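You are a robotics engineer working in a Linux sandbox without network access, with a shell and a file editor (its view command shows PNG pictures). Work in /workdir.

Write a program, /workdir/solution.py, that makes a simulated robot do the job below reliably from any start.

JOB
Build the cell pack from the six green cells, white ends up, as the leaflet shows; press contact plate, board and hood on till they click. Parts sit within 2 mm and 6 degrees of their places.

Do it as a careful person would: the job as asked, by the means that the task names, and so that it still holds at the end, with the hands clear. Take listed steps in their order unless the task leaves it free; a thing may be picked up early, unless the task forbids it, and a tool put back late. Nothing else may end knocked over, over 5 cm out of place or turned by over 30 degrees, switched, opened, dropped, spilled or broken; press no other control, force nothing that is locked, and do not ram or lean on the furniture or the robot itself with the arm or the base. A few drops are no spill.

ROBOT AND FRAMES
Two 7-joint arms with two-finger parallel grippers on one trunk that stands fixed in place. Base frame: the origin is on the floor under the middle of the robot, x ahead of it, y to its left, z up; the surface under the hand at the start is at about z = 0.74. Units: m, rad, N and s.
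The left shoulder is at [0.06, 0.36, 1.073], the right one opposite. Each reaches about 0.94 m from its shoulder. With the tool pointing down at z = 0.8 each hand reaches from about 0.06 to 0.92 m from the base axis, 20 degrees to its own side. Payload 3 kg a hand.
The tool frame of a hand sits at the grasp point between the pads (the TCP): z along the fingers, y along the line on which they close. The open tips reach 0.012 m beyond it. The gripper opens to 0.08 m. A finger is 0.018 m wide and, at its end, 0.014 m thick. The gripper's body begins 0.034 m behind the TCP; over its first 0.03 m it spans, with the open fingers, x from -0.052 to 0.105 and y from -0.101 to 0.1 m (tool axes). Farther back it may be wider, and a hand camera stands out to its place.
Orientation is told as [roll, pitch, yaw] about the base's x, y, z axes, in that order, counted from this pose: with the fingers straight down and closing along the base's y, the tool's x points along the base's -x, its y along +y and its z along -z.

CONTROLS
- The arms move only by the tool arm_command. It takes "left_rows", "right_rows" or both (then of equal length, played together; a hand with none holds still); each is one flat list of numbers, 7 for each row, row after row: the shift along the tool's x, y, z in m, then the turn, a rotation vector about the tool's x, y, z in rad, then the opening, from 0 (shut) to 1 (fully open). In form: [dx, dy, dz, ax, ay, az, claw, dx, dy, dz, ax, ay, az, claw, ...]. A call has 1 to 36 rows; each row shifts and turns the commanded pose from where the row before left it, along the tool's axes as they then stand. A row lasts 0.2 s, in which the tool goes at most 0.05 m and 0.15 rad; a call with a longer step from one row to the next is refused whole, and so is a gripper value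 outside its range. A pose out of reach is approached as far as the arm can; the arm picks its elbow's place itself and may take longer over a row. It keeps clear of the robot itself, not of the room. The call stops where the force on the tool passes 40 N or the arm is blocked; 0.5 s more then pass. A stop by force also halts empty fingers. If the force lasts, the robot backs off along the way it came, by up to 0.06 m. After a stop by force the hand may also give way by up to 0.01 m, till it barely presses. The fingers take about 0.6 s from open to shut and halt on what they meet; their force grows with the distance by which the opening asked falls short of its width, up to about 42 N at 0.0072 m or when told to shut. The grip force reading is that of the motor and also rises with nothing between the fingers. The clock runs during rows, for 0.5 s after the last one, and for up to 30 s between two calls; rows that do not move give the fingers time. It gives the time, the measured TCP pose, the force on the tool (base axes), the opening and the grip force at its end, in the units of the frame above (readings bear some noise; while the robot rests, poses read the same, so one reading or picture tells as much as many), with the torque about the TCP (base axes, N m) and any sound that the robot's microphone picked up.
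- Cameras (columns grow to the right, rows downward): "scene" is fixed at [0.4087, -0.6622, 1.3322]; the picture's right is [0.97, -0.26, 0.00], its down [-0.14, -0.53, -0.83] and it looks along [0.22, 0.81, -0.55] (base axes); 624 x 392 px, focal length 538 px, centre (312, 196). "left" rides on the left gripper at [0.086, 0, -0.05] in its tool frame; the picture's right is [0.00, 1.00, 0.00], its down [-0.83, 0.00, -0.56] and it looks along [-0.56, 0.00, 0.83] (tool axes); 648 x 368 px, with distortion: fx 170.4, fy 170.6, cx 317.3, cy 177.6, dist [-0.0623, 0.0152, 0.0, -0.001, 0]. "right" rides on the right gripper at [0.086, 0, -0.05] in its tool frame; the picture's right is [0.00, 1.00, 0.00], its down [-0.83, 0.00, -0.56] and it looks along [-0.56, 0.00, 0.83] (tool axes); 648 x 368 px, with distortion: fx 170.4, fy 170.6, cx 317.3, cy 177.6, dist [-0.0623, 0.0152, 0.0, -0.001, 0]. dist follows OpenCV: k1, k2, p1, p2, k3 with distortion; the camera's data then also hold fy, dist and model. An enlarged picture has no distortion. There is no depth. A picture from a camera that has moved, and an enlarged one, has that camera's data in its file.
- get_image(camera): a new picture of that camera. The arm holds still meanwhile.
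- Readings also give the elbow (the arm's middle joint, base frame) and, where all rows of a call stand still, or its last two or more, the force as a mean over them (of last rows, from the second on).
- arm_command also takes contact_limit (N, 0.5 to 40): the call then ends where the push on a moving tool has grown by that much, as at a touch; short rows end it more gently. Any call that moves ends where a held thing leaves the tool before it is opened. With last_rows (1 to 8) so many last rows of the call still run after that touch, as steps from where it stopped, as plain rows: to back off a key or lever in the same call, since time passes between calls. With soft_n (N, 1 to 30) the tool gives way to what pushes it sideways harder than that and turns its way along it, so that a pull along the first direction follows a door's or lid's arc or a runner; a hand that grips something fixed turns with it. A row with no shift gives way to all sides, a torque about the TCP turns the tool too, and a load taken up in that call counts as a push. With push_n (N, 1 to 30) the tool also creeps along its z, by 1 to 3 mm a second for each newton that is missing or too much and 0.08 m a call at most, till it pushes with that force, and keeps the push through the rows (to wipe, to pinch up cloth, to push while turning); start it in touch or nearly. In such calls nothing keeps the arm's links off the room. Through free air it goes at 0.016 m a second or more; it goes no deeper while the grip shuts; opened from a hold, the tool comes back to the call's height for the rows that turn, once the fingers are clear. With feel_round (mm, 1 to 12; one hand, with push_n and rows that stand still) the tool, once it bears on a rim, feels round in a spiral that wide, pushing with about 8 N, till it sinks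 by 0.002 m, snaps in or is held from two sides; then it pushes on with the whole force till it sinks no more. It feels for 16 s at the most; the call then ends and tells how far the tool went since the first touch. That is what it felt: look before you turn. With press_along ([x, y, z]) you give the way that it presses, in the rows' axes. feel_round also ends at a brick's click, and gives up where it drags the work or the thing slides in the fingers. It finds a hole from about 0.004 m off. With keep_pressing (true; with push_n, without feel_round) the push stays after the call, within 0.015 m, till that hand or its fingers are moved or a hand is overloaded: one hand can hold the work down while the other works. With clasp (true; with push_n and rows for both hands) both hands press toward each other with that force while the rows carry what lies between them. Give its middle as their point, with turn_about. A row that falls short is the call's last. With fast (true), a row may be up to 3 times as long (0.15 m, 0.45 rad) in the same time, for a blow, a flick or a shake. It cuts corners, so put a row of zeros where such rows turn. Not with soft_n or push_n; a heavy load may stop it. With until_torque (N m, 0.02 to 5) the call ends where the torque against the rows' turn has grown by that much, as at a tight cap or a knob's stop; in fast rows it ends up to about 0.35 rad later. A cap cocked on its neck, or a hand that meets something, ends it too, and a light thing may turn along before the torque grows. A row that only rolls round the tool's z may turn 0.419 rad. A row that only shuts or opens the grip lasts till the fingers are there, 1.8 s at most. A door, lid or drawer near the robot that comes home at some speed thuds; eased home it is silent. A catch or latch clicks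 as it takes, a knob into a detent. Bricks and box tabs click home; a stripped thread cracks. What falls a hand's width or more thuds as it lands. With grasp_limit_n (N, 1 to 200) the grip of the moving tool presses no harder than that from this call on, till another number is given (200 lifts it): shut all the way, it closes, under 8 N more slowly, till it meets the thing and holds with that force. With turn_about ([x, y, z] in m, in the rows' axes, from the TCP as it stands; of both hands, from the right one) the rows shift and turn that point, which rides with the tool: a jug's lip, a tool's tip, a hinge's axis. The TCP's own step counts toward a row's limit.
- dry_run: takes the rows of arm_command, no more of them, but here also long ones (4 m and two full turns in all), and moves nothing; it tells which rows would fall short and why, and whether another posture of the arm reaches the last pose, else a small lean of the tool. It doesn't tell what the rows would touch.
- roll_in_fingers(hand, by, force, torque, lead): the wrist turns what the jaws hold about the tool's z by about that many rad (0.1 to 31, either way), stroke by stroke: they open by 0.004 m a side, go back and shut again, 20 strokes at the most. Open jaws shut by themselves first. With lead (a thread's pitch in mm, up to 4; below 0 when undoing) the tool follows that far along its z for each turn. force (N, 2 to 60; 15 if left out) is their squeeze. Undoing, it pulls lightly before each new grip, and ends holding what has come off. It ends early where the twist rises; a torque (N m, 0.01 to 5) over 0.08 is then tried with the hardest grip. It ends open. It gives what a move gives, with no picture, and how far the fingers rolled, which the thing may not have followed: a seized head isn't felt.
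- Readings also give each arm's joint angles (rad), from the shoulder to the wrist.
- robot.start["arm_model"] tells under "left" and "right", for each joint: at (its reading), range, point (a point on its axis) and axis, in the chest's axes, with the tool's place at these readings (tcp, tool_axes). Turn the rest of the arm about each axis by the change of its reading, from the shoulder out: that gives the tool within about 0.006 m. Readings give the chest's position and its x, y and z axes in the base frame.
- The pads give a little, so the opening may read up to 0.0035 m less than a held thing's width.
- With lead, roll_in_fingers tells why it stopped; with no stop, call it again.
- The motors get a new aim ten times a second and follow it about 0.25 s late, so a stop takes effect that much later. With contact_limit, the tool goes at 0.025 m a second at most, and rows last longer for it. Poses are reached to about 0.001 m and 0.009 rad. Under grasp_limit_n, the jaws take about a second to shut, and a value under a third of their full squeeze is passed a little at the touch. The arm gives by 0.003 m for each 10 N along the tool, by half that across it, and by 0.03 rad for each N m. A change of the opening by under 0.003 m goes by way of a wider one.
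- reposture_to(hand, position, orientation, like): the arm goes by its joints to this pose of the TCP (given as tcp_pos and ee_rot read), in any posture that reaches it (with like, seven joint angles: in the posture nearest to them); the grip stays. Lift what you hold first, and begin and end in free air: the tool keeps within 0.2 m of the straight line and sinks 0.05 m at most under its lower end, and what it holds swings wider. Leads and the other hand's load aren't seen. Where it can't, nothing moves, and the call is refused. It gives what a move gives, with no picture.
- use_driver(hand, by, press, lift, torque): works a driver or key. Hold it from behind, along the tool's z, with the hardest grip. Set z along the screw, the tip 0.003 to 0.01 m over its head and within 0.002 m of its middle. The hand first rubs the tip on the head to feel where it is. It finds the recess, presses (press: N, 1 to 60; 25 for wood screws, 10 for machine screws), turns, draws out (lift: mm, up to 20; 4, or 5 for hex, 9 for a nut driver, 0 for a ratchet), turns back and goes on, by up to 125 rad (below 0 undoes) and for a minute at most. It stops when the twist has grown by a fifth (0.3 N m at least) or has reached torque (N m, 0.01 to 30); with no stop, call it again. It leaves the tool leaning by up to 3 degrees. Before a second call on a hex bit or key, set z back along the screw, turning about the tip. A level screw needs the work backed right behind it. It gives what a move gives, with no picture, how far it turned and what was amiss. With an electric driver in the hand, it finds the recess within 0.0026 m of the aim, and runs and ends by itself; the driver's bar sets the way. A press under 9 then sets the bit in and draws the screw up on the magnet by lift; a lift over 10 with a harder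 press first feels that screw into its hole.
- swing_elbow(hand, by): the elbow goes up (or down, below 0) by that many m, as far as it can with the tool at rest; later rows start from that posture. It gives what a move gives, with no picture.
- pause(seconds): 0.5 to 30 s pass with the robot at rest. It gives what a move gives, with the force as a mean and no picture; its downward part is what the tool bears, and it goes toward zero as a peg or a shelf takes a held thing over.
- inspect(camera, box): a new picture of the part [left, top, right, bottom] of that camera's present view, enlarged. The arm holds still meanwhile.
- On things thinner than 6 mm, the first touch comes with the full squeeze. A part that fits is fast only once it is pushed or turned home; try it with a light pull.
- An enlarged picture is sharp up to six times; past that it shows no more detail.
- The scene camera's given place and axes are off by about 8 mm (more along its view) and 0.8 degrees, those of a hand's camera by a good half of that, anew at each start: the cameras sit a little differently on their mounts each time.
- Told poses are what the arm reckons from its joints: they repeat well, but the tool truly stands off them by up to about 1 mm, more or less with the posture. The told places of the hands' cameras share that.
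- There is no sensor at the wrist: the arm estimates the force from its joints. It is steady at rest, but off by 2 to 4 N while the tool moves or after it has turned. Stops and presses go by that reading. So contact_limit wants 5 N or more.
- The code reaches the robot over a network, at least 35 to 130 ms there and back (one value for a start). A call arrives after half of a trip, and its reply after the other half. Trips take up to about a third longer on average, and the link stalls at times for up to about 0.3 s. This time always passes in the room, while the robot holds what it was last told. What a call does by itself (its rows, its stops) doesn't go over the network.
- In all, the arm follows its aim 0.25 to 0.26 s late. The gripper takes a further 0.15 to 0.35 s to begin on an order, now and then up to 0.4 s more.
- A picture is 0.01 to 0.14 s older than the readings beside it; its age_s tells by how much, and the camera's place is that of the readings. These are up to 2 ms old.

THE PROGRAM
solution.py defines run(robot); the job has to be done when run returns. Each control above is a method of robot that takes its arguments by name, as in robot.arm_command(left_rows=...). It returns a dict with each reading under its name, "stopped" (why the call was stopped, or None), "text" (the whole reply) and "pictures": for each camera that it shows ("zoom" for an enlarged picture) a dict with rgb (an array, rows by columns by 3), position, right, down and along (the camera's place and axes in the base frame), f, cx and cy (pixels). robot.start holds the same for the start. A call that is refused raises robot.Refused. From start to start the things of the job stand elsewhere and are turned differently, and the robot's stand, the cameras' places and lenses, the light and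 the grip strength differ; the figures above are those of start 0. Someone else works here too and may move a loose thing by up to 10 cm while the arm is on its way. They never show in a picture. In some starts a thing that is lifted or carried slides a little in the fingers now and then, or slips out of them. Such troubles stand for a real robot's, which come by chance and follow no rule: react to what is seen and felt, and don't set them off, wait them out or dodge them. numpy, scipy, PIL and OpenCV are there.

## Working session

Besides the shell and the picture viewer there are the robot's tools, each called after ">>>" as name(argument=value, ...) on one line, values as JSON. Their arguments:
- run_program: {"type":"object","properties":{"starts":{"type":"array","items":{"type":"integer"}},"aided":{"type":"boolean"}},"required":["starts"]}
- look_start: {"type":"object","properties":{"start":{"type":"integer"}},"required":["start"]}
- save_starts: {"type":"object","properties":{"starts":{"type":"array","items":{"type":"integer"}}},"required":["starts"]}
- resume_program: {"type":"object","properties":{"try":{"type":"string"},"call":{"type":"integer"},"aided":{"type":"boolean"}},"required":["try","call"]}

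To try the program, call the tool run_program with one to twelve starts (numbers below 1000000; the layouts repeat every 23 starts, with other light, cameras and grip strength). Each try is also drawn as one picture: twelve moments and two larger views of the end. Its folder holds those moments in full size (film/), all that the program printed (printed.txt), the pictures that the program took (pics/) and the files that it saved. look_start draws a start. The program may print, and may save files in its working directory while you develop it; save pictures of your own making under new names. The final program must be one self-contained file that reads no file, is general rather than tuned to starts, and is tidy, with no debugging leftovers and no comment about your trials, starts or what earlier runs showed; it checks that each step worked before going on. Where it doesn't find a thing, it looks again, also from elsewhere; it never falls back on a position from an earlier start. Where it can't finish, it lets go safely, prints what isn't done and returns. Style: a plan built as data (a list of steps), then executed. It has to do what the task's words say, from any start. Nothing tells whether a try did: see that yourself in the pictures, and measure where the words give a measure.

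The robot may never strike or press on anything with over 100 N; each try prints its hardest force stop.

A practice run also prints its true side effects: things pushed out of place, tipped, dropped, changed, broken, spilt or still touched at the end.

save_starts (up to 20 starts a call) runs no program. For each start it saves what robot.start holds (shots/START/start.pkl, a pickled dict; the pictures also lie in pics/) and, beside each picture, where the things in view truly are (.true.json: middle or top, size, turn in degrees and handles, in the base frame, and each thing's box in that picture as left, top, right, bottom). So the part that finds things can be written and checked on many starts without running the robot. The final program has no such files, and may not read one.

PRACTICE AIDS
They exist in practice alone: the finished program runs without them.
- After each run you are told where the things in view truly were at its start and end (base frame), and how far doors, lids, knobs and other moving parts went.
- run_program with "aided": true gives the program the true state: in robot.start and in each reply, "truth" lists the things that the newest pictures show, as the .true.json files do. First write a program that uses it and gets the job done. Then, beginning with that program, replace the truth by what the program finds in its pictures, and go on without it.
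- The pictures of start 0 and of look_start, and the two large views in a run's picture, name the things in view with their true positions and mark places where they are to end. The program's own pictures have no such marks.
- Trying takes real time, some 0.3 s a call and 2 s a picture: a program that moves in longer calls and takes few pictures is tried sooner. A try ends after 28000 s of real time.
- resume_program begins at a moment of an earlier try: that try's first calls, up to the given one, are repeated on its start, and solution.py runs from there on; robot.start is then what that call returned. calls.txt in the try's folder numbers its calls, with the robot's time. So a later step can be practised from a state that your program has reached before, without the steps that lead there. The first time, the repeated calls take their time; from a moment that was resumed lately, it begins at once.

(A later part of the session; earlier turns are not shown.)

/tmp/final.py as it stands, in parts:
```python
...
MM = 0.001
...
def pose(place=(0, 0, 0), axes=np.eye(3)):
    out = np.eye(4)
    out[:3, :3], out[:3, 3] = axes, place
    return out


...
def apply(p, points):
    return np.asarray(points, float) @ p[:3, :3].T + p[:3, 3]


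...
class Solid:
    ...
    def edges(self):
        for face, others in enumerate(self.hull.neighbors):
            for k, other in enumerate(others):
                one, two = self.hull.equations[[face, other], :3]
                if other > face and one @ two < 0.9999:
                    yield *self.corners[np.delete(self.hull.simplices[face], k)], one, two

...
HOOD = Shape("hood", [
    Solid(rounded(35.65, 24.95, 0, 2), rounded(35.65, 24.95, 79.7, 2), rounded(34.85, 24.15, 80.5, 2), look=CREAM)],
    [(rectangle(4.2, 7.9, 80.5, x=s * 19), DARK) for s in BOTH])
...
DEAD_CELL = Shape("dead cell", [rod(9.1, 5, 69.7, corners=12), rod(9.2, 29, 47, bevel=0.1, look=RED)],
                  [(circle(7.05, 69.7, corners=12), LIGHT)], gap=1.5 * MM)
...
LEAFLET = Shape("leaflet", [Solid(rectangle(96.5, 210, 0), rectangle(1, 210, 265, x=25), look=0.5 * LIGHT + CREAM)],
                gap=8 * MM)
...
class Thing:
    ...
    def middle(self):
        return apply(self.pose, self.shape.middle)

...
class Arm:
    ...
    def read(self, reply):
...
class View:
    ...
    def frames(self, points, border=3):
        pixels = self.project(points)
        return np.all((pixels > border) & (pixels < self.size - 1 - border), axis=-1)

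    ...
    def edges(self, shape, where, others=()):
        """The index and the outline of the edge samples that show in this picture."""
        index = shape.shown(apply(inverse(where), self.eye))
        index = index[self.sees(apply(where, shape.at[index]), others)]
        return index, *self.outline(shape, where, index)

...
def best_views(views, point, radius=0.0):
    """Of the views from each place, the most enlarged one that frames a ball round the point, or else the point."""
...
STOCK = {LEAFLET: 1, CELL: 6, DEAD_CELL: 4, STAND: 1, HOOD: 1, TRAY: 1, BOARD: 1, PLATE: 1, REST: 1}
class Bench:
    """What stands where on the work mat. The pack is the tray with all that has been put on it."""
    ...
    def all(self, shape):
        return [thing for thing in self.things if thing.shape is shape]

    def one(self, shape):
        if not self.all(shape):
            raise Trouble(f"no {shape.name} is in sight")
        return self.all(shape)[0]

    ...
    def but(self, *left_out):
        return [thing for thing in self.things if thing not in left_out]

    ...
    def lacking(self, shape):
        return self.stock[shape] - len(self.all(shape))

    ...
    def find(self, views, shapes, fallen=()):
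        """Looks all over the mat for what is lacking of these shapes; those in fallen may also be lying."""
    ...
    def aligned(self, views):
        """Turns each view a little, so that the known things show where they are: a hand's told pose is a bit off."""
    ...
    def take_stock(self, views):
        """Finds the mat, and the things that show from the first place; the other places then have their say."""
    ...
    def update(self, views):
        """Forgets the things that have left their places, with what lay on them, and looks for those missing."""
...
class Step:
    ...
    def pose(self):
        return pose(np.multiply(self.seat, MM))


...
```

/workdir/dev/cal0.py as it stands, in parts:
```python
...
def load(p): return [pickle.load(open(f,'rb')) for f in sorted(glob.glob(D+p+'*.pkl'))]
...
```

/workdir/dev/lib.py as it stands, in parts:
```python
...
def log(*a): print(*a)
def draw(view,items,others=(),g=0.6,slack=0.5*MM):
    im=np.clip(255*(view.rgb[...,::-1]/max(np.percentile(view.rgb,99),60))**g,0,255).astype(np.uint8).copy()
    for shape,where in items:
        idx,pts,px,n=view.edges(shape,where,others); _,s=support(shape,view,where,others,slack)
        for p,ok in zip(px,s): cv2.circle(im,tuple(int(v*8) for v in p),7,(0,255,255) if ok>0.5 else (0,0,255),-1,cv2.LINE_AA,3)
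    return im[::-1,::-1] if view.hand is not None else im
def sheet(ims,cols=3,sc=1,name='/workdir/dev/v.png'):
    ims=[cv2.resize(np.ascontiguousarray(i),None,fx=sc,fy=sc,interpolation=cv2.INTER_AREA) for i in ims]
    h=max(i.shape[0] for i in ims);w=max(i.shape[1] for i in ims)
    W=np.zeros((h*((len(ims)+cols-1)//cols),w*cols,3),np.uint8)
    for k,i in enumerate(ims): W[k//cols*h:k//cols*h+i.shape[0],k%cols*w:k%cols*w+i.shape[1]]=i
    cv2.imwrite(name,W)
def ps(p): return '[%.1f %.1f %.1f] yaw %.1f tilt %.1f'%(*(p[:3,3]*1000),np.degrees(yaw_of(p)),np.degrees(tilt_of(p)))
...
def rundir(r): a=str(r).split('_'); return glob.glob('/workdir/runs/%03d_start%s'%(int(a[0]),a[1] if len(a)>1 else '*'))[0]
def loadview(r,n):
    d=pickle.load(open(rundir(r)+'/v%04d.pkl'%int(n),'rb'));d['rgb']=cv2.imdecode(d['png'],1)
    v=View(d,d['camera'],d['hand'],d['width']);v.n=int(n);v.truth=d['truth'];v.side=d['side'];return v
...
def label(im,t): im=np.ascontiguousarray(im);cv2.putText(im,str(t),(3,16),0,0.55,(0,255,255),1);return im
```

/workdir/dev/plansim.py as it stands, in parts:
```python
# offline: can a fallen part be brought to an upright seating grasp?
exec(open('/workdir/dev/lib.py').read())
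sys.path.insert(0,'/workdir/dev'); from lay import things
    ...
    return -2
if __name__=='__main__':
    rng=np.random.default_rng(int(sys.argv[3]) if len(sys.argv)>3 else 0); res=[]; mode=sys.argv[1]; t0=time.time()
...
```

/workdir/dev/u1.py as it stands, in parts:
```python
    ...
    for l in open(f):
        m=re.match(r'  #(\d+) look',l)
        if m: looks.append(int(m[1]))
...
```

```bash
cd /workdir && cat src/80_build.py; cat dev/ed.py dev/lib.py dev/exp.sh dev/e8.py dev/final.py
```

```text
# ---------------------------------------------------------------- building the pack

@dataclass(eq=False, frozen=True)
class Step:
    """A step of the plan. For a part that goes on the pack it gives, in mm: its seat in the tray's frame, how far
    over that it enters the pack, and the height of the face to press on, with the fingers' spread for that."""
    title: str
    action: str
    shape: Shape = None
    seat: tuple = (0, 0, 0)
    entry: int = 0
    face: float = 0
    spread: float = 0

    @property
    def pose(self):
        return pose(np.multiply(self.seat, MM))


PLAN = [
    Step("find the parts", "survey"),
    Step("stand the tray where both hands reach it", "stand_tray", TRAY),
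    *(Step(f"put cell {3 * row + place + 1} into the tray", "put_in", CELL,
           seat=((place - 1) * PITCH, (0.5 - row) * PITCH, 6.0), entry=18, face=65.1)
      for row in range(2) for place in range(3)),
    Step("press the contact plate on", "press_on", PLATE, seat=(0, 0, 63.0), entry=9, face=9.9, spread=7),
    Step("press the board on", "press_on", BOARD, seat=(0, 0, 73.2), entry=3, face=12.9, spread=24),
    Step("press the hood on", "press_on", HOOD, seat=(0, 0, 5.7), entry=70, face=80.5, spread=24),
]
ATTEMPTS = 10
PUSHES = (10, 18, 26)


class Builder(Carrier):
    """Does the steps of the plan."""

    def __init__(self, robot):
        super().__init__(robot)
        self.sized_by = None

    def stand_tray(self, _step):
        for _ in range(4):
            tray = self.bench.pack
            goals = [(goal, cost + 0.6 * abs(goal[0, 0])) for goal, cost in self.standing_goals(tray, 0.48 * X, 3.0)
                     if self.is_shared(goal[:3, 3], 45 * MM)]
            move = self.plan(tray, goals)
            if move:
                self.shift(move)
                self.size_up(move.arm)
                return
            self.make_handy(tray)
        raise Trouble("the tray can't be brought to the middle")

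    def size_up(self, arm):
        """Measures the pack's place as this arm reckons it. Gives the views."""
        pack = self.bench.pack
        others = self.bench.but(pack)
        if pack.shape is TRAY:
            pack.pose = max(turned(pack.pose, ACROSS), key=lambda way: way[0, 1])
        views = self.view_round(arm, Thing(HOOD, shifted(pack.pose, 4 * MM * Z)))
        freedom = LEVEL + [0, 0, 2 * MM, 0, 0, 0]
        fits = [fit(pack.shape, views, pack.pose, freedom, others, reaches=reaches) for reaches in ((3, *NEAR), FAR)]
        score, where = best_fit(pack.shape, views, fits, others)
        log('size',ps(where),'d',((where-pack.pose)[:3,3]*1000).round(2),round(score,2))
        if score < 0.45:
            raise Trouble("the pack is not where it was")
        pack.pose, self.sized_by = where, arm
        return views

    def seats(self, step):
        """The poses in the room in which the part sits right."""
        return turned(self.bench.pack.pose @ step.pose, ALL_ROUND if step.shape.is_round else ACROSS)

    def over_pack(self, seat):
        pack = self.bench.pack
        return at_height(seat, pack.pose[2, 3] + pack.shape.height + CARRY_GAP)

    def in_line(self, step, part, distance=3 * MM, degrees=6):
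        """Whether the part is on this step's seat or right over it."""
        off = inverse(self.bench.pack.pose @ step.pose) @ part.pose
        angle = max(tilt_of(off), 0 if part.shape.is_round else abs(wrap(yaw_of(off), math.pi)))
        return (part.shape is step.shape and angle < math.radians(degrees)
                and np.linalg.norm(apply(off, part.shape.middle)[:2]) < distance)

    def measure(self, step, part):
        """Measures how a part lies on the pack."""
        pack = self.bench.pack
        covers = part.shape is HOOD and part.pose[2, 3] < pack.pose[2, 3] + 25 * MM
        views = self.view_round(self.busy, part) if covers else self.size_up(self.busy)
        others = self.bench.but(part, None if part.shape is CELL else pack)
        starts = [shifted(pack.pose @ step.pose, rise * MM * Z) for rise in range(0, min(step.entry, 18), 5)]
        fits = [fit(part.shape, views, start, NEARLY_LEVEL, others, reaches=(3, *NEAR)) for start in starts]
        fits.append(fit(part.shape, views, part.pose, NEARLY_LEVEL, others, reaches=FAR))
        score, part.pose = best_fit(part.shape, views, fits, others)
        log('REL',step.shape.name,ps(inverse(pack.pose@step.pose)@part.pose),round(score,2),covers)
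        if score < FOUND:
            self.bench.forget(part)
            raise Trouble(f"the {part.shape.name} is not on its seat")
        if covers:
            # The pack is hidden now, and can only be where the hood is.
            ways = turned(at_height(pose(part.middle, turn(yaw_of(part.pose) * Z)), pack.pose[2, 3]), ACROSS)
            pack.pose = max(ways, key=lambda way: way[:3, 0] @ pack.pose[:3, 0])

    def on_seat(self, step):
        """The part that has got onto this step's seat already, or None."""
        for part in self.bench.all(step.shape):
            if self.in_line(step, part, 8 * MM, 12):
                self.measure(step, part)
                if self.in_line(step, part):
                    return part
        return None

    def fetch(self, step):
        """Takes up a part for this step, in a grasp with which it can be seated."""
        for _ in range(5):
            parts = [part for part in self.bench.all(step.shape) if not any(self.in_line(s, part) for s in PLAN)]
            if not parts:
                raise Trouble(f"no loose {step.shape.name} is in sight")
            parts.sort(key=lambda part: (tilt_of(part.pose) > 1, apart(part.pose, self.bench.pack.pose)))
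            for board in self.bench.all(BOARD):
                if step.shape is PLATE and apart(board.pose, parts[0].pose) < 0.085:
                    self.examine(board)
            if step.shape in (PLATE, BOARD) or tilt_of(parts[0].pose) > 0.01:
                self.examine(parts[0])
            goals = [(self.over_pack(seat), 0) for seat in self.seats(step)]
            moves = (self.plan(part, goals, seating=True) for part in parts if not self.burdens(part))
            move = next(filter(None, moves), None)
            if move:
                if self.sized_by is not move.arm:
                    self.size_up(move.arm)
                self.pick(move)
                return move.thing
            self.make_handy((self.burdens(parts[0]) or parts)[0])
        raise Trouble(f"the {step.shape.name} can't be taken up upright")

    def burdens(self, part):
        """The loose parts that lie on this one."""
        above = np.vstack([part.cloud + rise * Z for rise in np.arange(2, 22, 1.5) * MM])
        return [other for other in self.bench.but(part) if other.shape in PARTS and other.middle[2] > part.middle[2]
                and apart(other.pose, part.pose) < 0.1 and other.distance(above) < 0]

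    def seating_hand(self, step):
        """The hand's pose with the held part on its seat."""
        move = self.held
        yaw = yaw_of(move.arm.aim @ move.in_hand)
        seat = min(self.seats(step), key=lambda seat: abs(wrap(yaw_of(seat) - yaw)))
        return move.hand(pose(seat[:3, 3], turn(yaw * Z)) if step.shape.is_round else seat)

    def shortfall(self, step, hand):
        """How far over its seat the part is to stop: the fingers don't fit between the cells."""
        if step.shape is not CELL:
            return -2 * MM
        tops = self.bench.pack.pose[2, 3] + (step.seat[2] + step.face + 0.8) * MM
        short = tops - apply(hand, corners_of(finger_solids(18)))[:, 2].min()
        if short > (step.entry - 3) * MM:
            raise Trouble("the cell sits too deep in the fingers to reach its pocket")
        return short

    def lower(self, step, snug):
        """Brings the held part over the pack and lowers it into its place, or till it stops within snug of that."""
        move = self.held
        arm, hand = move.arm, move.hand(move.goal)
        span = 0 if step.shape.is_round else np.ptp(apply(move.in_hand, step.shape.corners)[:, 0])
        viewpoints = (shifted(hand, -share * span * hand[:3, 0]) for share in (1, 0.75, 0.5))
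        viewpoint = next((p for p in viewpoints if arm.reaches(p) and self.way_to(p)), hand)
        self.carry(viewpoint)
        for _ in range(3):
            if not self.sight_held():
                raise Trouble(f"the {step.shape.name} doesn't sit in the fingers as it should")
            self.sight(arm, self.bench.pack)
            hand = self.seating_hand(step)
            end = shifted(hand, self.shortfall(step, hand) * Z)
            height = max(arm.aim[2, 3], move.hand(self.over_pack(hand @ move.in_hand))[2, 3])
            arm.go(at_height(arm.aim, height), at_height(hand, height), step=0.02)
            offset = arm.settle(shifted(hand, (step.entry + 4) * MM * Z), move.in_hand[:3, 3])
            self.check_hold()
            arm.move(*[shifted(end, offset)] * 2, step=0.003, contact_limit=6)
            self.check_hold()
            log('DOWN',((arm.pose-end)[:3,3]*1000).round(2),'short %.1f'%((end-hand)[2,3]*1000))
            if arm.pose[2, 3] - end[2, 3] < snug:
                return
            arm.go(at_height(arm.aim, height), *[at_height(viewpoint, height)] * 2, step=0.02)
            self.check_hold()
        raise Trouble(f"the {step.shape.name} doesn't go into its place")

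    def push_home(self, arm, clicks, pushes=PUSHES):
        """Pushes harder and harder till there have been more than so many clicks."""
        for force in pushes:
            arm.move(*[arm.aim] * 8, push_n=force)
            log('PUSH',force,'%.1f'%(arm.pose[2,3]*1000),arm.clicks-clicks)
            if arm.clicks > clicks:
                break
        arm.move(*[arm.aim] * 5, push_n=2)

    def press_down(self, arm, step, part):
        """Presses on the top of a part that lies on its seat, with the finger tips."""
        hands = turned(part.pose @ pose((step.face + 12) * MM * Z, TOOL_DOWN), LENGTHWISE)
        hands = [pose(hand[:3, 3], tool_axes(arm.lean_and_yaw(hand)[1])) for hand in hands]
        hand = min(hands, key=lambda hand: (not arm.reaches(hand), abs(arm.lean_and_yaw(hand)[1])))
        arm.opening = step.spread * MM
        self.travel(arm, shifted(hand, 30 * MM * Z))
        offset, clicks = arm.settle(shifted(hand, 5 * MM * Z), within=0.8 * MM), arm.clicks
        lowest = self.bench.pack.pose[2, 3] + (step.seat[2] + step.face + 12 - 3) * MM
        if not arm.move(*[at_height(shifted(hand, offset), lowest)] * 2, step=0.003, contact_limit=6):
            raise Trouble(f"the fingers feel no {step.shape.name} on the pack")
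        self.push_home(arm, clicks, PUSHES[:1] if step.shape is CELL else PUSHES)
        arm.go(shifted(arm.aim, 30 * MM * Z), step=0.02)

    def confirm(self, step, part, pressed):
        """Makes sure that a part just measured is home, presses it down if it isn't, and counts it to the pack."""
        for _ in range(3):
            if not self.in_line(step, part):
                raise Trouble(f"the {step.shape.name} is not on its seat")
            rise = (part.pose - self.bench.pack.pose @ step.pose)[2, 3]
            if pressed and self.in_line(step, part, 2 * MM, 4) and -3 * MM < rise < 1.5 * MM:
                self.bench.join(part, step.pose)
                return
            self.press_down(self.busy, step, part)
            self.measure(step, part)
            pressed = True
        raise Trouble(f"the {step.shape.name} doesn't go home")

    def put_in(self, step):
        """A cell is let go once its foot is in the pocket, and slides down the rest of it."""
        cell = self.on_seat(step)
        if cell is None:
            cell = self.fetch(step)
            self.lower(step, 1.2 * MM)
            cell.pose = self.bench.pack.pose @ step.pose
            self.let_go()
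            self.measure(step, cell)
        self.confirm(step, cell, pressed=True)

    def press_on(self, step):
        part, clicked = self.on_seat(step), False
        if part is None:
            part = self.fetch(step)
            clicks = self.busy.clicks
            self.lower(step, 8 * MM)
            self.push_home(self.busy, clicks)
            part.pose = self.bench.pack.pose @ step.pose
            self.let_go(8 * MM)
            clicked = self.busy.clicks > clicks
            self.measure(step, part)
        self.confirm(step, part, pressed=clicked)

    def recover(self, step, attempt):
        """Empties the hand and finds out afresh where everything is, also a part that has fallen."""
        self.empty_hand()
        if step.shape is None:
            return
        views, self.sized_by = self.bench.aligned(self.tour(attempt)), None
        heights = np.linspace(step.seat[2], step.seat[2] + step.entry, math.ceil(step.entry / 10) + 1)
        self.bench.find_on_pack(views, step.shape, heights * MM)
        self.bench.update(views)

    def do(self, step):
        """Tries a step, with a new look at the bench after each trouble. Tells whether it got done."""
        for attempt in range(ATTEMPTS):
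            try:
                log('STEP',step.title,attempt)
                if attempt:
                    self.recover(step, attempt)
                getattr(self, step.action)(step)
                return True
            except (Trouble, self.robot.Refused) as trouble:
                log('TROUBLE',trouble)
                print(f"{step.title}: {trouble}")
        return False

    def withdraw(self):
        """Lets go of what is still held and takes both hands away from the work."""
        for action in (self.empty_hand, *(functools.partial(self.park, arm) for arm in self.arms)):
            try:
                action()
            except (Trouble, self.robot.Refused) as trouble:
                print(f"take the hands away: {trouble}")


def run(robot):
    builder, to_do = Builder(robot), list(PLAN)
    while to_do and builder.do(to_do[0]):
        to_do.pop(0)
    builder.withdraw()
    for step in to_do:
        print(f"Not done: {step.title}")
    if not to_do:
        print("The cell pack is built.")
def sub(f,a,b):
    import glob
    f=glob.glob('/workdir/src/%s*'%f)[0];s=open(f).read();assert s.count(a)==1,(f,a,s.count(a));open(f,'w').write(s.replace(a,b))
def span(f,a,b,new):
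    import glob
    f=glob.glob('/workdir/src/%s*'%f)[0];s=open(f).read();i=s.index(a);j=s.index(b,i) if b else len(s);open(f,'w').write(s[:i]+new+s[j:])
import glob,pickle,sys,time
for f in sorted(glob.glob('/workdir/src/[0-9]*.py')): exec(compile(open(f).read(),f,'exec'))
np.set_printoptions(precision=4,suppress=True,linewidth=200)
def log(*a): print(*a)
def draw(view,items,others=(),g=0.6,slack=0.5*MM):
    im=np.clip(255*(view.rgb[...,::-1]/max(np.percentile(view.rgb,99),60))**g,0,255).astype(np.uint8).copy()
    for shape,where in items:
        idx,pts,px,n=view.edges(shape,where,others); _,s=support(shape,view,where,others,slack)
        for p,ok in zip(px,s): cv2.circle(im,tuple(int(v*8) for v in p),7,(0,255,255) if ok>0.5 else (0,0,255),-1,cv2.LINE_AA,3)
    return im[::-1,::-1] if view.hand is not None else im
def sheet(ims,cols=3,sc=1,name='/workdir/dev/v.png'):
    ims=[cv2.resize(np.ascontiguousarray(i),None,fx=sc,fy=sc,interpolation=cv2.INTER_AREA) for i in ims]
    h=max(i.shape[0] for i in ims);w=max(i.shape[1] for i in ims)
    W=np.zeros((h*((len(ims)+cols-1)//cols),w*cols,3),np.uint8)
    for k,i in enumerate(ims): W[k//cols*h:k//cols*h+i.shape[0],k%cols*w:k%cols*w+i.shape[1]]=i
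    cv2.imwrite(name,W)
def ps(p): return '[%.1f %.1f %.1f] yaw %.1f tilt %.1f'%(*(p[:3,3]*1000),np.degrees(yaw_of(p)),np.degrees(tilt_of(p)))
def ms(m): d=inverse(CAMERA_MOUNT)@m; return str(((m[:3,3]-CAMERA_MOUNT[:3,3])*1000).round(2))+str((turn_vector(m[:3,:3]@CAMERA_MOUNT[:3,:3].T)*1000).round(1))
def rundir(r): a=str(r).split('_'); return glob.glob('/workdir/runs/%03d_start%s'%(int(a[0]),a[1] if len(a)>1 else '*'))[0]
def loadview(r,n):
    d=pickle.load(open(rundir(r)+'/v%04d.pkl'%int(n),'rb'));d['rgb']=cv2.imdecode(d['png'],1)
    v=View(d,d['camera'],d['hand'],d['width']);v.n=int(n);v.truth=d['truth'];v.side=d['side'];return v
def viewnums(r): return sorted(int(f[-8:-4]) for f in glob.glob(rundir(r)+'/v[0-9]*.pkl'))
def label(im,t): im=np.ascontiguousarray(im);cv2.putText(im,str(t),(3,16),0,0.55,(0,255,255),1);return im
#!/bin/bash
cd /workdir; cat src/[0-9]*.py dev/spy.py dev/$1 > solution.py
_run=run
def run(robot):
    robot=Spy(robot); t=time.time()
    try: _run(robot)
    except Exception:
        import traceback; log('CRASH',traceback.format_exc()); raise
    log('END calls',robot.n,'real %.0f'%(time.time()-t),'cpu %.0f'%time.process_time(),'MB',__import__('resource').getrusage(0).ru_maxrss//1024)
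# builds the final file from src, without the development log lines
import glob,re,ast,sys
src=''.join(open(f).read() for f in sorted(glob.glob('/workdir/src/[0-9]*.py')))
out=''.join(l for l in src.splitlines(True) if not re.search(r'(^\s*|: )log\(',l))
ast.parse(out); assert not re.search(r'\b(log|ps|ms)\(',out.replace('math.log2(',''))
open(sys.argv[1] if len(sys.argv)>1 else '/workdir/solution.py','w').write(out)
print(len(out.splitlines()),'lines')
for i,l in enumerate(out.splitlines(),1):
    if len(l)>120: print('long',i,len(l),l.strip()[:100])
t=ast.parse(out)
names=[n.name for n in ast.walk(t) if isinstance(n,(ast.FunctionDef,ast.ClassDef))]+[x.id for n in t.body if isinstance(n,ast.Assign) for g in n.targets for x in ast.walk(g) if isinstance(x,ast.Name)]+[a.asname or a.name for n in t.body if isinstance(n,(ast.Import,ast.ImportFrom)) for a in n.names]
print('unused',[n for n in names if len(re.findall(r'\b%s\b'%n,out))<2])
attrs={n.attr for n in ast.walk(t) if isinstance(n,ast.Attribute) and isinstance(n.ctx,ast.Store)}-{n.attr for n in ast.walk(t) if isinstance(n,ast.Attribute) and isinstance(n.ctx,ast.Load)}
print('write-only',attrs)
for f in ast.walk(t):
    if isinstance(f,ast.FunctionDef):
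        st={n.id for n in ast.walk(f) if isinstance(n,ast.Name) and isinstance(n.ctx,ast.Store)}|{a.arg for a in f.args.args}; ld={n.id for n in ast.walk(f) if isinstance(n,ast.Name) and isinstance(n.ctx,ast.Load)}
        u={s for s in st-ld if not s.startswith('_')}
        if u: print('unused local',f.name,u)
```

```bash
cd /workdir && cat dev/spy.py dev/res.py dev/brief.sh; grep -h '^found leaflet' runs/0{18,19,20,23,26,27}_*/log.txt | tr -d '[]' | awk '{x=$3+0; if (x<850) print "FALSE",$0; else n++} END {print n" true"}'; grep -v '^  #\|^size\|^sight\|^held\|^groove' runs/027_start65/log.txt | head -120 | cut -c1-170
```

```text
# ---- development hooks
import pickle, time
np.set_printoptions(precision=4,suppress=True,linewidth=200)
def ps(p): return '[%.1f %.1f %.1f] yaw %.1f tilt %.1f'%(*(p[:3,3]*1000),np.degrees(yaw_of(p)),np.degrees(tilt_of(p)))
LOG=open('log.txt','w')
def log(*a): print(*a,file=LOG,flush=True)
class Spy:
    def __init__(s,r): s.r=r; s.start=r.start; s.Refused=r.Refused; s.n=0; s.truth=None
    def __getattr__(s,name):
        def call(**kw):
            s.n+=1; rep=getattr(s.r,name)(**kw); s.truth=rep.get('truth')
            if name=='arm_command':
                h='left' if 'left_rows' in kw else 'right'
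                extra=[l for l in rep['text'].split('\n') if not l.startswith(('left_','right_','chest','time','left joints','right joints','stops so far'))]
                log('  #%d %.1f %s n%d'%(s.n,rep['time'],h[0],len(kw[h+'_rows'])//7),np.round(np.array(rep[h+'_tcp_pos'])*1000,1),rep[h+'_ee_rot'],'E',np.round(np.array(rep[h+'_elbow'])*1000).astype(int),'F',rep[h+'_force'],'w',rep[h+'_gripper_width'],rep[h+'_grip_force'],{k:v for k,v in kw.items() if 'rows' not in k} or '',' | '.join(e.split('; the commanded')[0].replace('the force on the tool changed by as much as was asked','touch') for e in extra))
            elif name=='reposture_to': log('  #%d %.1f repost'%(s.n,rep['time']),kw['hand'],rep[kw['hand']+'_joint angles'],np.round(kw['like'],2),rep['stopped'])
            return rep
        return call
_look=Arm.look
def _spy_look(self,*a,**k):
    v=_look(self,*a,**k); v.n=self.robot.n
    pickle.dump(dict(png=cv2.imencode('.png',v.rgb.astype(np.uint8))[1],f=v.f,cx=v.centre[0],cy=v.centre[1],hand=v.hand,camera=v.camera,width=self.width,side=self.side,truth=self.robot.truth),open('v%04d.pkl'%v.n,'wb'))
    log('  #%d look f=%d'%(v.n,v.f))
    return v
Arm.look=_spy_look
def ms(m): return str(((m[:3,3]-CAMERA_MOUNT[:3,3])*1000).round(2))+str((turn_vector(m[:3,:3]@CAMERA_MOUNT[:3,:3].T)*1000).round(1))
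SH={'cell tray':TRAY,'green cell':CELL,'contact plate':PLATE,'usb board':BOARD,'case hood':HOOD,'cell stand':STAND,'dead cell':DEAD_CELL,'board rest':REST,'leaflet':LEAFLET}
# res.py NNN : how each try of a run ended, by its log
import sys,glob,re
for f in sorted(glob.glob('/workdir/runs/%s_start*/log.txt'%sys.argv[1])):
    L=open(f).read().split('\n'); print(f.split('/')[-2],sum(l.startswith('TROUBLE') for l in L),'troubles;',[l for l in L if l.startswith('STEP')][-1],[l for l in L if l.startswith(('END','CRASH'))])
#!/bin/bash
# brief.sh NNN : injected drops and what followed
for f in /workdir/runs/$1_start*/log.txt; do echo "== $f"; awk '/^STEP stand/{f=1} f' $f | grep '^INJECT\|^TROUBLE\|^found\|^on pack\|^gone\|^CRASH\|^END' | grep -v 'test drop' | cut -c1-130 | uniq -c | head -${2:-14}; done
FALSE found leaflet 270.9 -19.2 740.0 yaw 0.4 tilt 0.0 0.98
FALSE found leaflet 263.2 -26.5 740.0 yaw 0.2 tilt 0.0 0.98
143 true
STEP find the parts 0
found leaflet [1033.2 114.7 740.0] yaw 0.3 tilt 0.0 0.99
found cell [626.8 191.4 740.0] yaw 0.0 tilt 0.0 0.93
found cell [645.0 93.9 740.0] yaw 0.0 tilt 0.0 0.93
found cell [624.7 250.4 740.0] yaw 0.0 tilt 0.0 0.92
found cell [646.5 304.9 740.0] yaw 0.0 tilt 0.0 0.91
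found cell [802.3 22.7 740.0] yaw 0.0 tilt 0.0 0.8
found cell [886.7 210.6 740.0] yaw 0.0 tilt 0.0 0.76
found dead cell [830.7 277.9 740.0] yaw 0.0 tilt 0.0 0.88
found dead cell [781.3 372.9 740.0] yaw 0.0 tilt 0.0 0.85
found cell stand [807.3 302.5 740.0] yaw 90.6 tilt 0.0 0.98
found tray [805.5 93.6 740.0] yaw 105.1 tilt 0.0 1.0
found board [789.0 -190.2 740.0] yaw 86.1 tilt 0.0 0.81
found contact plate [716.2 44.5 740.0] yaw 48.7 tilt 0.0 1.0
found board rest [862.0 -22.0 740.0] yaw 91.5 tilt 0.0 0.94
cal left cell 6 [-0.43  0.16 -1.53][-1.3  0.5  9.6] [626.8 249.6 740.0] yaw -4.3 tilt 0.0 worst 0.13
found leaflet [270.9 -19.2 740.0] yaw 0.4 tilt 0.0 0.98
found cell [633.8 189.4 740.0] yaw 0.0 tilt 0.0 0.99
found cell [651.3 91.5 740.0] yaw 0.0 tilt 0.0 0.99
found cell [807.5 19.9 740.0] yaw 0.0 tilt 0.0 0.95
found cell [632.3 248.9 740.0] yaw 0.0 tilt 0.0 0.94
found cell [894.7 208.6 740.0] yaw 0.0 tilt 0.0 0.9
found cell [653.8 304.2 740.0] yaw 0.0 tilt 0.0 0.89
found dead cell [840.0 276.6 740.0] yaw 0.0 tilt 0.0 0.89
found dead cell [789.6 372.2 740.0] yaw 0.0 tilt 0.0 0.84
found cell stand [816.3 300.9 740.0] yaw 89.8 tilt 0.0 1.0
found hood [1014.5 63.3 740.0] yaw 59.8 tilt 0.0 0.68
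found tray [812.6 91.4 740.0] yaw 106.4 tilt 0.0 1.0
found contact plate [722.0 42.6 740.0] yaw 48.1 tilt 0.0 1.0
found board rest [867.9 -24.2 740.0] yaw 89.2 tilt 0.0 0.95
cal right cell 5 [ 3.77  3.66 -3.76][ 8.5  7.7 -0.2] [645.9 92.2 740.0] yaw -5.5 tilt 0.0 worst 0.15
found leaflet [263.2 -26.5 740.0] yaw 0.2 tilt 0.0 0.98
found cell [627.0 189.8 740.0] yaw 0.0 tilt 0.0 0.98
found cell [644.8 92.1 740.0] yaw 0.0 tilt 0.0 0.98
found cell [800.8 20.3 740.0] yaw 0.0 tilt 0.0 0.95
found cell [625.2 248.9 740.0] yaw 0.0 tilt 0.0 0.93
found cell [647.4 303.9 740.0] yaw 0.0 tilt 0.0 0.89
found cell [885.0 207.5 740.0] yaw 0.0 tilt 0.0 0.89
found dead cell [782.6 370.9 740.0] yaw 0.0 tilt 0.0 0.92
found dead cell [830.5 275.1 740.0] yaw 0.0 tilt 0.0 0.87
found cell stand [807.0 299.9 740.0] yaw 90.3 tilt 0.0 1.0
found tray [805.0 91.4 740.0] yaw 106.4 tilt 0.0 1.0
found contact plate [715.2 42.7 740.0] yaw 48.4 tilt 0.0 1.0
found board rest [861.1 -24.3 740.0] yaw 89.7 tilt 0.0 0.94
found hood [358.7 227.1 764.9] yaw -90.2 tilt 90.0 0.78
found board [786.2 -192.1 740.0] yaw 86.1 tilt 0.0 0.67
STEP stand the tray where both hands reach it 0
plan tray left 48 27.8 from [805.3 91.2 800.0] yaw 16.4 tilt 0.0 to [508.8 9.8 800.0] yaw 0.0 tilt 0.0 cost 0.56 gap 20.3
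STEP put cell 1 into the tray 0
plan cell left 53.7 18.2 from [644.8 92.2 805.7] yaw 0.0 tilt 0.0 to [521.2 31.3 880.9] yaw -0.2 tilt 0.0 cost 0.00 gap 30.0
DOWN [ 0.45  0.12 -0.55] short 12.8
REL cell [0.5 1.2 -0.3] yaw 0.3 tilt 1.0 0.92 False
STEP put cell 2 into the tray 0
plan cell left 53.7 18.2 from [627.3 190.2 805.7] yaw 0.0 tilt 0.0 to [521.5 9.7 888.2] yaw -0.5 tilt 0.0 cost 0.00 gap 20.4
TROUBLE a cell nearby seems to have moved
STEP put cell 2 into the tray 1
gone board [786.2 -192.1 740.0] yaw 86.1 tilt 0.0
plan cell right 53.7 18.2 from [628.2 190.1 805.7] yaw 30.0 tilt 0.0 to [521.5 9.7 888.2] yaw -0.5 tilt 0.0 cost 0.22 gap 15.8
DOWN [-0.44  0.24  0.96] short 11.8
REL cell [-0.2 -0.4 -0.0] yaw -0.0 tilt 0.2 0.93 False
STEP put cell 3 into the tray 0
plan cell left 53.7 18.2 from [625.7 249.5 805.7] yaw 0.0 tilt 0.0 to [521.3 -11.7 888.5] yaw -0.4 tilt 0.0 cost 0.20 gap 15.9
DOWN [-0.04  0.36 -0.  ] short 12.6
REL cell [0.0 0.6 0.0] yaw -0.0 tilt 0.5 0.93 False
STEP put cell 4 into the tray 0
plan cell left 53.7 18.2 from [648.2 304.3 805.7] yaw 0.0 tilt 0.0 to [500.3 31.6 888.3] yaw -0.7 tilt 0.0 cost 0.00 gap 30.0
DOWN [ 0.17  0.12 -0.45] short 12.8
REL cell [1.2 -0.5 0.0] yaw -0.6 tilt 1.1 0.84 False
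STEP put cell 5 into the tray 0
plan cell left 53.7 18.2 from [800.8 20.1 807.3] yaw 0.0 tilt 12.0 to [648.8 -50.2 807.3] yaw 0.0 tilt 12.0 cost 0.45 gap 30.0
plan cell left 53.7 18.2 from [648.6 -50.8 805.7] yaw 0.0 tilt 0.0 to [500.4 10.4 888.5] yaw -1.0 tilt 0.0 cost 0.00 gap 30.0
DOWN [ 0.27 -0.63  3.18] short 12.0
DOWN [-0.39  0.62 -0.22] short 12.1
REL cell [-0.8 1.1 0.2] yaw 0.8 tilt 1.1 0.9 False
STEP put cell 6 into the tray 0
plan cell left 44 18.2 from [886.1 207.6 798.6] yaw 0.0 tilt 24.0 to [648.8 -50.2 798.6] yaw 0.0 tilt 24.0 cost 0.89 gap 24.3
plan cell left 53.7 18.2 from [649.6 -50.2 805.7] yaw 0.0 tilt 0.0 to [500.9 -10.8 888.0] yaw -1.1 tilt 0.0 cost 0.00 gap 30.0
DOWN [-0.22  0.3   3.87] short 12.4
DOWN [-0.12 -0.27 -0.27] short 12.4
REL cell [-0.7 0.7 0.1] yaw 0.5 tilt 0.5 0.96 False
STEP press the contact plate on 0
marking 1.00 0.50
examine contact plate [715.3 42.7 740.0] yaw 48.2 tilt 0.0 -> [716.5 42.7 740.0] yaw 48.2 tilt 0.0 0.96
plan contact plate left 1.5 45.2 from [716.5 42.7 753.5] yaw 48.2 tilt 0.0 to [512.0 11.2 836.1] yaw -91.6 tilt 0.0 cost 0.07 gap 30.0
marking 1.00 0.50
DOWN [0.44 0.04 2.99] short -2.0
PUSH 10 817.1 1
REL contact plate [0.2 0.1 -0.2] yaw 0.1 tilt 0.3 0.98 False
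STEP press the board on 0
TROUBLE no loose board is in sight
STEP press the board on 1
on pack board [-14.6 -6.5 72.4] yaw 91.1 tilt 0.0 0.28
found board [786.8 -191.9 740.0] yaw 85.9 tilt 0.0 0.81
examine board [786.8 -191.9 740.0] yaw 85.9 tilt 0.0 -> [787.5 -192.3 740.0] yaw 86.0 tilt 0.0 1.0
plan board right 5 45 from [787.5 -192.3 757.0] yaw -4.0 tilt 0.0 to [512.0 11.4 845.1] yaw -1.5 tilt 0.0 cost 0.04 gap 30.0
DOWN [ 0.18 -0.04  2.21] short -2.0
PUSH 10 829.9 1
REL board [-0.0 0.5 0.0] yaw 0.3 tilt 1.3 0.96 False
STEP press the hood on 0
push hood left [385.0 209.3 758.0] yaw -76.4 tilt 28.6 [-0.9659  0.2588  0.    ]
TROUBLE the left hand stopped: the arm was blocked (forearm on something outside)
STEP press the hood on 1
TROUBLE the left hand stopped: the arm was blocked (forearm on something outside)
STEP press the hood on 2
TROUBLE the left hand stopped: the arm was blocked (forearm on something outside)
STEP press the hood on 3
TROUBLE the left hand stopped: the arm was blocked (forearm on something outside)
STEP press the hood on 4
TROUBLE the left hand stopped: the arm was blocked (forearm on something outside)
STEP press the hood on 5
TROUBLE the left hand stopped: the arm was blocked (forearm on something outside)
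STEP press the hood on 6
TROUBLE the left hand stopped: the arm was blocked (forearm on something outside)
STEP press the hood on 7
TROUBLE the left hand stopped: the arm was blocked (forearm on something outside)
STEP press the hood on 8
TROUBLE the left hand stopped: the arm was blocked (forearm on something outside)
STEP press the hood on 9
TROUBLE the left hand stopped: the arm was blocked (forearm on something outside)
END calls 393 real 999 cpu 166 MB 329
```

```bash
cd /workdir && grep -n 'look f=' runs/027_start65/log.txt | head -40 | awk '{printf "%s ", $2}'; echo; ls runs/027_start65 | head -8; ls dev; ls shots | head -30 | tr '\n' ' '; python3 - <<'E'
import glob,json
for s in range(23):
    fs=glob.glob(f'/workdir/shots/{s}/**/*.true.json',recursive=True)
    d={}
    for f in fs:
        j=json.load(open(f)); j=j if isinstance(j,list) else j.get('things',j)
        for t in j: d[t['name']]=t
    if s==0: print(list(d)); print(d.get('leaflet'))
    print(s,[(k,d[k].get('middle') or d[k].get('top'),d[k].get('turn')) for k in d if 'leaf' in k or 'mat' in k or 'hood' in k])
E
```

```text
#3 #4 #6 #8 #10 #12 #14 #16 #19 #20 #22 #24 #26 #28 #30 #32 #33 #35 #36 #43 #44 #46 #47 #49 #50 #52 #53 #56 #57 #59 #60 #62 #63 #65 #66 #69 #70 #72 #73 #75 
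calls.txt
film
film.png
log.txt
pics
printed.txt
solution.py
v0003.pkl
base.py
brief.sh
c1.py
cal0.py
dims.py
dims2.py
e1.py
e10.py
e2.py
e3.py
e4.py
e5.py
e6.py
e7.py
e8.py
e9.py
e9a.py
ed.py
exp.sh
f1.py
f2.py
f3.py
final.py
g1.py
h1.py
h2.py
h3.py
k1.py
lay.py
lay2.py
lib.py
m1.py
models.py
mont.py
p1.py
plansim.py
r1.py
r2.py
res.py
show.py
show2.py
slips.py
slips2.py
spy.py
t1.py
u1.py
v.png
0 1 10 11 12 13 14 15 16 17 18 19 2 20 21 22 3 4 5 6 7 8 9 ['cell tray', 'green cell', 'contact plate', 'usb board', 'case hood', 'dead cell', 'cell stand', 'battery cover', 'board rest']
None
0 [('case hood', None, None)]
1 [('case hood', None, None)]
2 [('case hood', None, None), ('leaflet', None, None)]
3 [('case hood', None, None)]
4 [('case hood', None, None)]
5 [('case hood', None, None), ('leaflet', None, None)]
6 [('case hood', None, None)]
7 [('case hood', None, None)]
8 [('case hood', None, None), ('leaflet', None, None)]
9 [('case hood', None, None)]
10 [('case hood', None, None)]
11 [('case hood', None, None), ('leaflet', None, None)]
12 [('case hood', None, None)]
13 [('case hood', None, None)]
14 [('case hood', None, None)]
15 [('case hood', None, None)]
16 [('case hood', None, None)]
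17 [('case hood', None, None)]
18 [('case hood', None, None)]
19 [('case hood', None, None)]
20 [('case hood', None, None), ('leaflet', None, None)]
21 [('case hood', None, None)]
22 [('case hood', None, None)]
```

```bash
cd /workdir && cat > dev/sv.py <<'E'
# replays the survey of recorded runs offline: python3 dev/sv.py 27_65 ...
exec(open('/workdir/dev/lib.py').read())
import json,re as _re
def truth(layout):
    out={}
    for f in glob.glob(f'/workdir/shots/{layout}/**/*.true.json',recursive=True):
        j=json.load(open(f)); j=j if isinstance(j,list) else j.get('things',j)
        for t in j:
            p=[v for k,v in t.items() if isinstance(v,list) and len(v)==3][0]
            out[(t['name'],round(p[0],2),round(p[1],2))]=p
    return out
def tour_views(r):
    L=open(rundir(r)+'/log.txt').read().split('\n')
    i=[k for k,l in enumerate(L) if l.startswith('cal right')][-1]
    ns=[]
    for l in L[i+1:]:
        if l.startswith('found'): break
        m=_re.match(r'  #(\d+) look',l)
        if m: ns.append(int(m.group(1)))
    return [loadview(r,n) for n in ns]
NAMES={'cell':'green cell','tray':'cell tray','contact plate':'contact plate','board':'usb board','hood':'case hood'}
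if __name__=='__main__':
  verbose='-v' in sys.argv
  if not verbose: log=lambda *a:None
  for r in [a for a in sys.argv[1:] if a!='-v']:
    views=tour_views(r); t0=time.time()
    b=Bench(); b.take_stock(views); b.update(b.aligned(views)); b.find(views,[DEAD_CELL])
    T=truth(int(r.split('_')[1])%23)
    bad=[]
    for t in b.things:
        if t.shape.name in NAMES:
            d=min([np.linalg.norm(t.middle[:2]-p[:2]) for k,p in T.items() if k[0]==NAMES[t.shape.name]] or [9])
            if d>0.008: bad.append((t.shape.name,ps(t.pose),round(d,3)))
    lf=b.all(LEAFLET)
    print(r,[v.n for v in views][:1],'mat',b.mat.pose[:2,3].round(2),'leaflet-mat',(lf[0].pose-b.mat.pose)[:2,3].round(2) if lf else None,'lacking',[(s.name,b.lacking(s)) for s in STOCK if b.lacking(s)],'bad',bad,'%.0fs'%(time.time()-t0),flush=True)
E
python3 dev/sv.py 27_65; python3 - <<'E'
exec(open('/workdir/dev/sv.py').read().split("if __name__")[0])
for k,p in truth(65%23).items(): print(k[0],p)
E
(python3 dev/sv.py 23_49 23_50 23_51 23_52 23_53 23_54 23_55 23_56 26_57 26_58 26_59 > /tmp/a.txt &  python3 dev/sv.py 26_60 26_61 26_62 26_63 26_64 27_66 27_67 27_68 27_69 27_70 27_71 > /tmp/b.txt; wait); cat /tmp/a.txt /tmp/b.txt
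```

```text
27_65 [32] mat [0.73 0.13] leaflet-mat [-0.47 -0.16] lacking [('dead cell', 2), ('board', 1)] bad [('hood', '[358.7 227.1 764.9] yaw -90.2 tilt 90.0', np.float64(0.559))] 44s
cell tray [0.807, 0.091, 0.772]
green cell [0.888, 0.208, 0.773]
green cell [0.802, 0.02, 0.773]
green cell [0.629, 0.19, 0.773]
green cell [0.649, 0.304, 0.773]
green cell [0.646, 0.092, 0.773]
green cell [0.627, 0.25, 0.773]
contact plate [0.717, 0.043, 0.746]
usb board [0.788, -0.192, 0.746]
case hood [0.69, -0.191, 0.78]
battery cover [0.8, -0.386, 0.755]
wide parts rest [0.8, -0.47, 0.746]
circuit board [0.8, -0.47, 0.755]
dead cell [0.786, 0.372, 0.778]
board rest [0.86, -0.025, 0.747]
dead cell [0.834, 0.276, 0.778]
23_49 [36] mat [0.68 0.13] leaflet-mat [ 0.29 -0.13] lacking [('dead cell', 2)] bad [] 12s
23_50 [34] mat [0.65 0.08] leaflet-mat [ 0.29 -0.02] lacking [('dead cell', 2)] bad [] 9s
23_51 [36] mat [0.65 0.13] leaflet-mat [ 0.26 -0.14] lacking [('dead cell', 2)] bad [] 9s
23_52 [34] mat [0.68 0.13] leaflet-mat [ 0.3  -0.02] lacking [('dead cell', 2)] bad [] 10s
23_53 [34] mat [0.73 0.08] leaflet-mat [ 0.3  -0.01] lacking [('dead cell', 2)] bad [] 11s
23_54 [36] mat [0.68 0.08] leaflet-mat [ 0.3  -0.02] lacking [('dead cell', 2)] bad [] 9s
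23_55 [34] mat [0.68 0.18] leaflet-mat [ 0.29 -0.04] lacking [('dead cell', 2)] bad [] 9s
23_56 [36] mat [0.65 0.13] leaflet-mat [ 0.28 -0.02] lacking [('dead cell', 2)] bad [] 9s
26_57 [46] mat [0.65 0.08] leaflet-mat [ 0.29 -0.02] lacking [('dead cell', 2), ('board', 1)] bad [('tray', '[460.9 195.0 740.0] yaw 42.9 tilt 0.0', np.float64(0.054))] 33s
26_58 [34] mat [0.65 0.13] leaflet-mat [ 0.29 -0.02] lacking [('dead cell', 2)] bad [] 11s
26_59 [34] mat [0.65 0.18] leaflet-mat [ 0.27 -0.02] lacking [('dead cell', 2)] bad [] 9s
26_60 [50] mat [0.65 0.13] leaflet-mat [ 0.27 -0.1 ] lacking [('dead cell', 2)] bad [] 30s
26_61 [34] mat [0.68 0.08] leaflet-mat [ 0.3  -0.02] lacking [('dead cell', 2)] bad [] 10s
26_62 [66] mat [0.68 0.18] leaflet-mat [ 0.3  -0.02] lacking [('dead cell', 2)] bad [('hood', '[713.9 -1.5 740.0] yaw 163.8 tilt 0.0', np.float64(0.098))] 10s
26_63 [36] mat [0.7  0.08] leaflet-mat [ 0.26 -0.02] lacking [('dead cell', 2)] bad [] 10s
26_64 [34] mat [0.68 0.08] leaflet-mat [ 0.3  -0.01] lacking [('dead cell', 2)] bad [] 9s
27_66 [63] mat [0.65 0.08] leaflet-mat [ 0.27 -0.05] lacking [('dead cell', 2)] bad [] 9s
27_67 [36] mat [0.65 0.08] leaflet-mat [ 0.28 -0.02] lacking [('dead cell', 2)] bad [] 11s
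27_68 [48] mat [0.65 0.13] leaflet-mat [ 0.29 -0.02] lacking [('dead cell', 2)] bad [('tray', '[557.6 384.7 740.0] yaw 94.0 tilt 0.0', np.float64(0.053))] 10s
27_69 [34] mat [0.68 0.08] leaflet-mat [ 0.28 -0.04] lacking [('dead cell', 2)] bad [] 9s
27_70 [36] mat [0.68 0.08] leaflet-mat [ 0.3  -0.01] lacking [('dead cell', 2)] bad [] 9s
27_71 [36] mat [0.65 0.08] leaflet-mat [ 0.29 -0.02] lacking [('dead cell', 2)] bad [] 9s
```

```bash
cd /workdir && grep -H '^found hood' runs/0{18,19,20,21,22,23,24,25,26,27}_*/log.txt | tr -d '[]' | awk '{x=$3+0; if (x<420 || x>930) print}' | cut -c6-; python3 - <<'E'
exec(open('/workdir/dev/sv.py').read().split("if __name__")[0])
views=tour_views('27_65')
b=Bench(); log=lambda *a:None
b.take_stock(views); b.update(b.aligned(views))
h=b.one(HOOD)
vs=best_views(views,h.middle,h.shape.radius/2)
print([(v.n,v.frames(apply(h.pose,HOOD.corners)).mean(),len(v.edges(HOOD,h.pose,b.but(h))[0])) for v in vs])
sheet([label(draw(v,[(HOOD,h.pose)],slack=2.5*MM),v.n) for v in vs],2,0.7)
E
```

```text
019_start31/log.txt:found hood 960.1 457.7 740.0 yaw 8.6 tilt 0.0 0.92
020_start43/log.txt:found hood 1004.7 461.8 740.0 yaw 3.2 tilt 0.0 0.79
020_start46/log.txt:found hood 973.3 460.5 740.0 yaw 111.0 tilt 0.0 0.95
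021_start43/log.txt:found hood 1004.7 461.8 740.0 yaw 3.2 tilt 0.0 0.79
022_start43/log.txt:found hood 970.4 451.1 740.0 yaw 105.0 tilt 0.0 0.85
022_start43/log.txt:found hood 222.2 -27.5 740.0 yaw 49.2 tilt 0.0 0.68
022_start43/log.txt:found hood 378.7 -135.3 764.9 yaw 101.6 tilt 90.0 0.93
024_start3/log.txt:found hood 374.4 5.4 764.9 yaw -90.2 tilt 90.0 0.88
024_start4/log.txt:found hood 366.1 -193.2 764.9 yaw 108.2 tilt 90.0 0.94
024_start4/log.txt:found hood 223.6 -62.4 764.9 yaw 179.6 tilt 90.0 0.78
024_start4/log.txt:found hood 188.6 -26.8 764.9 yaw 89.6 tilt 90.0 0.77
025_start16/log.txt:found hood 949.3 454.7 740.0 yaw 15.2 tilt 0.0 0.92
025_start16/log.txt:found hood 229.8 246.4 764.9 yaw 89.6 tilt 90.0 0.71
025_start19/log.txt:found hood 953.9 163.5 796.7 yaw -24.1 tilt 107.2 0.6
025_start19/log.txt:found hood 279.2 226.7 764.9 yaw 90.3 tilt 90.0 0.78
025_start19/log.txt:found hood 279.2 227.5 764.9 yaw 90.2 tilt 90.0 0.77
025_start19/log.txt:found hood 279.0 225.8 764.9 yaw 90.4 tilt 90.0 0.77
026_start63/log.txt:found hood 940.4 479.1 740.0 yaw 99.1 tilt 0.0 0.86
027_start65/log.txt:found hood 1014.5 63.3 740.0 yaw 59.8 tilt 0.0 0.68
027_start65/log.txt:found hood 358.7 227.1 764.9 yaw -90.2 tilt 90.0 0.78
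027_start68/log.txt:found hood 946.8 464.8 740.0 yaw 102.5 tilt 0.0 0.89
[(44, np.float64(0.3333333333333333), 89), (36, np.float64(0.8333333333333334), 79)]
```

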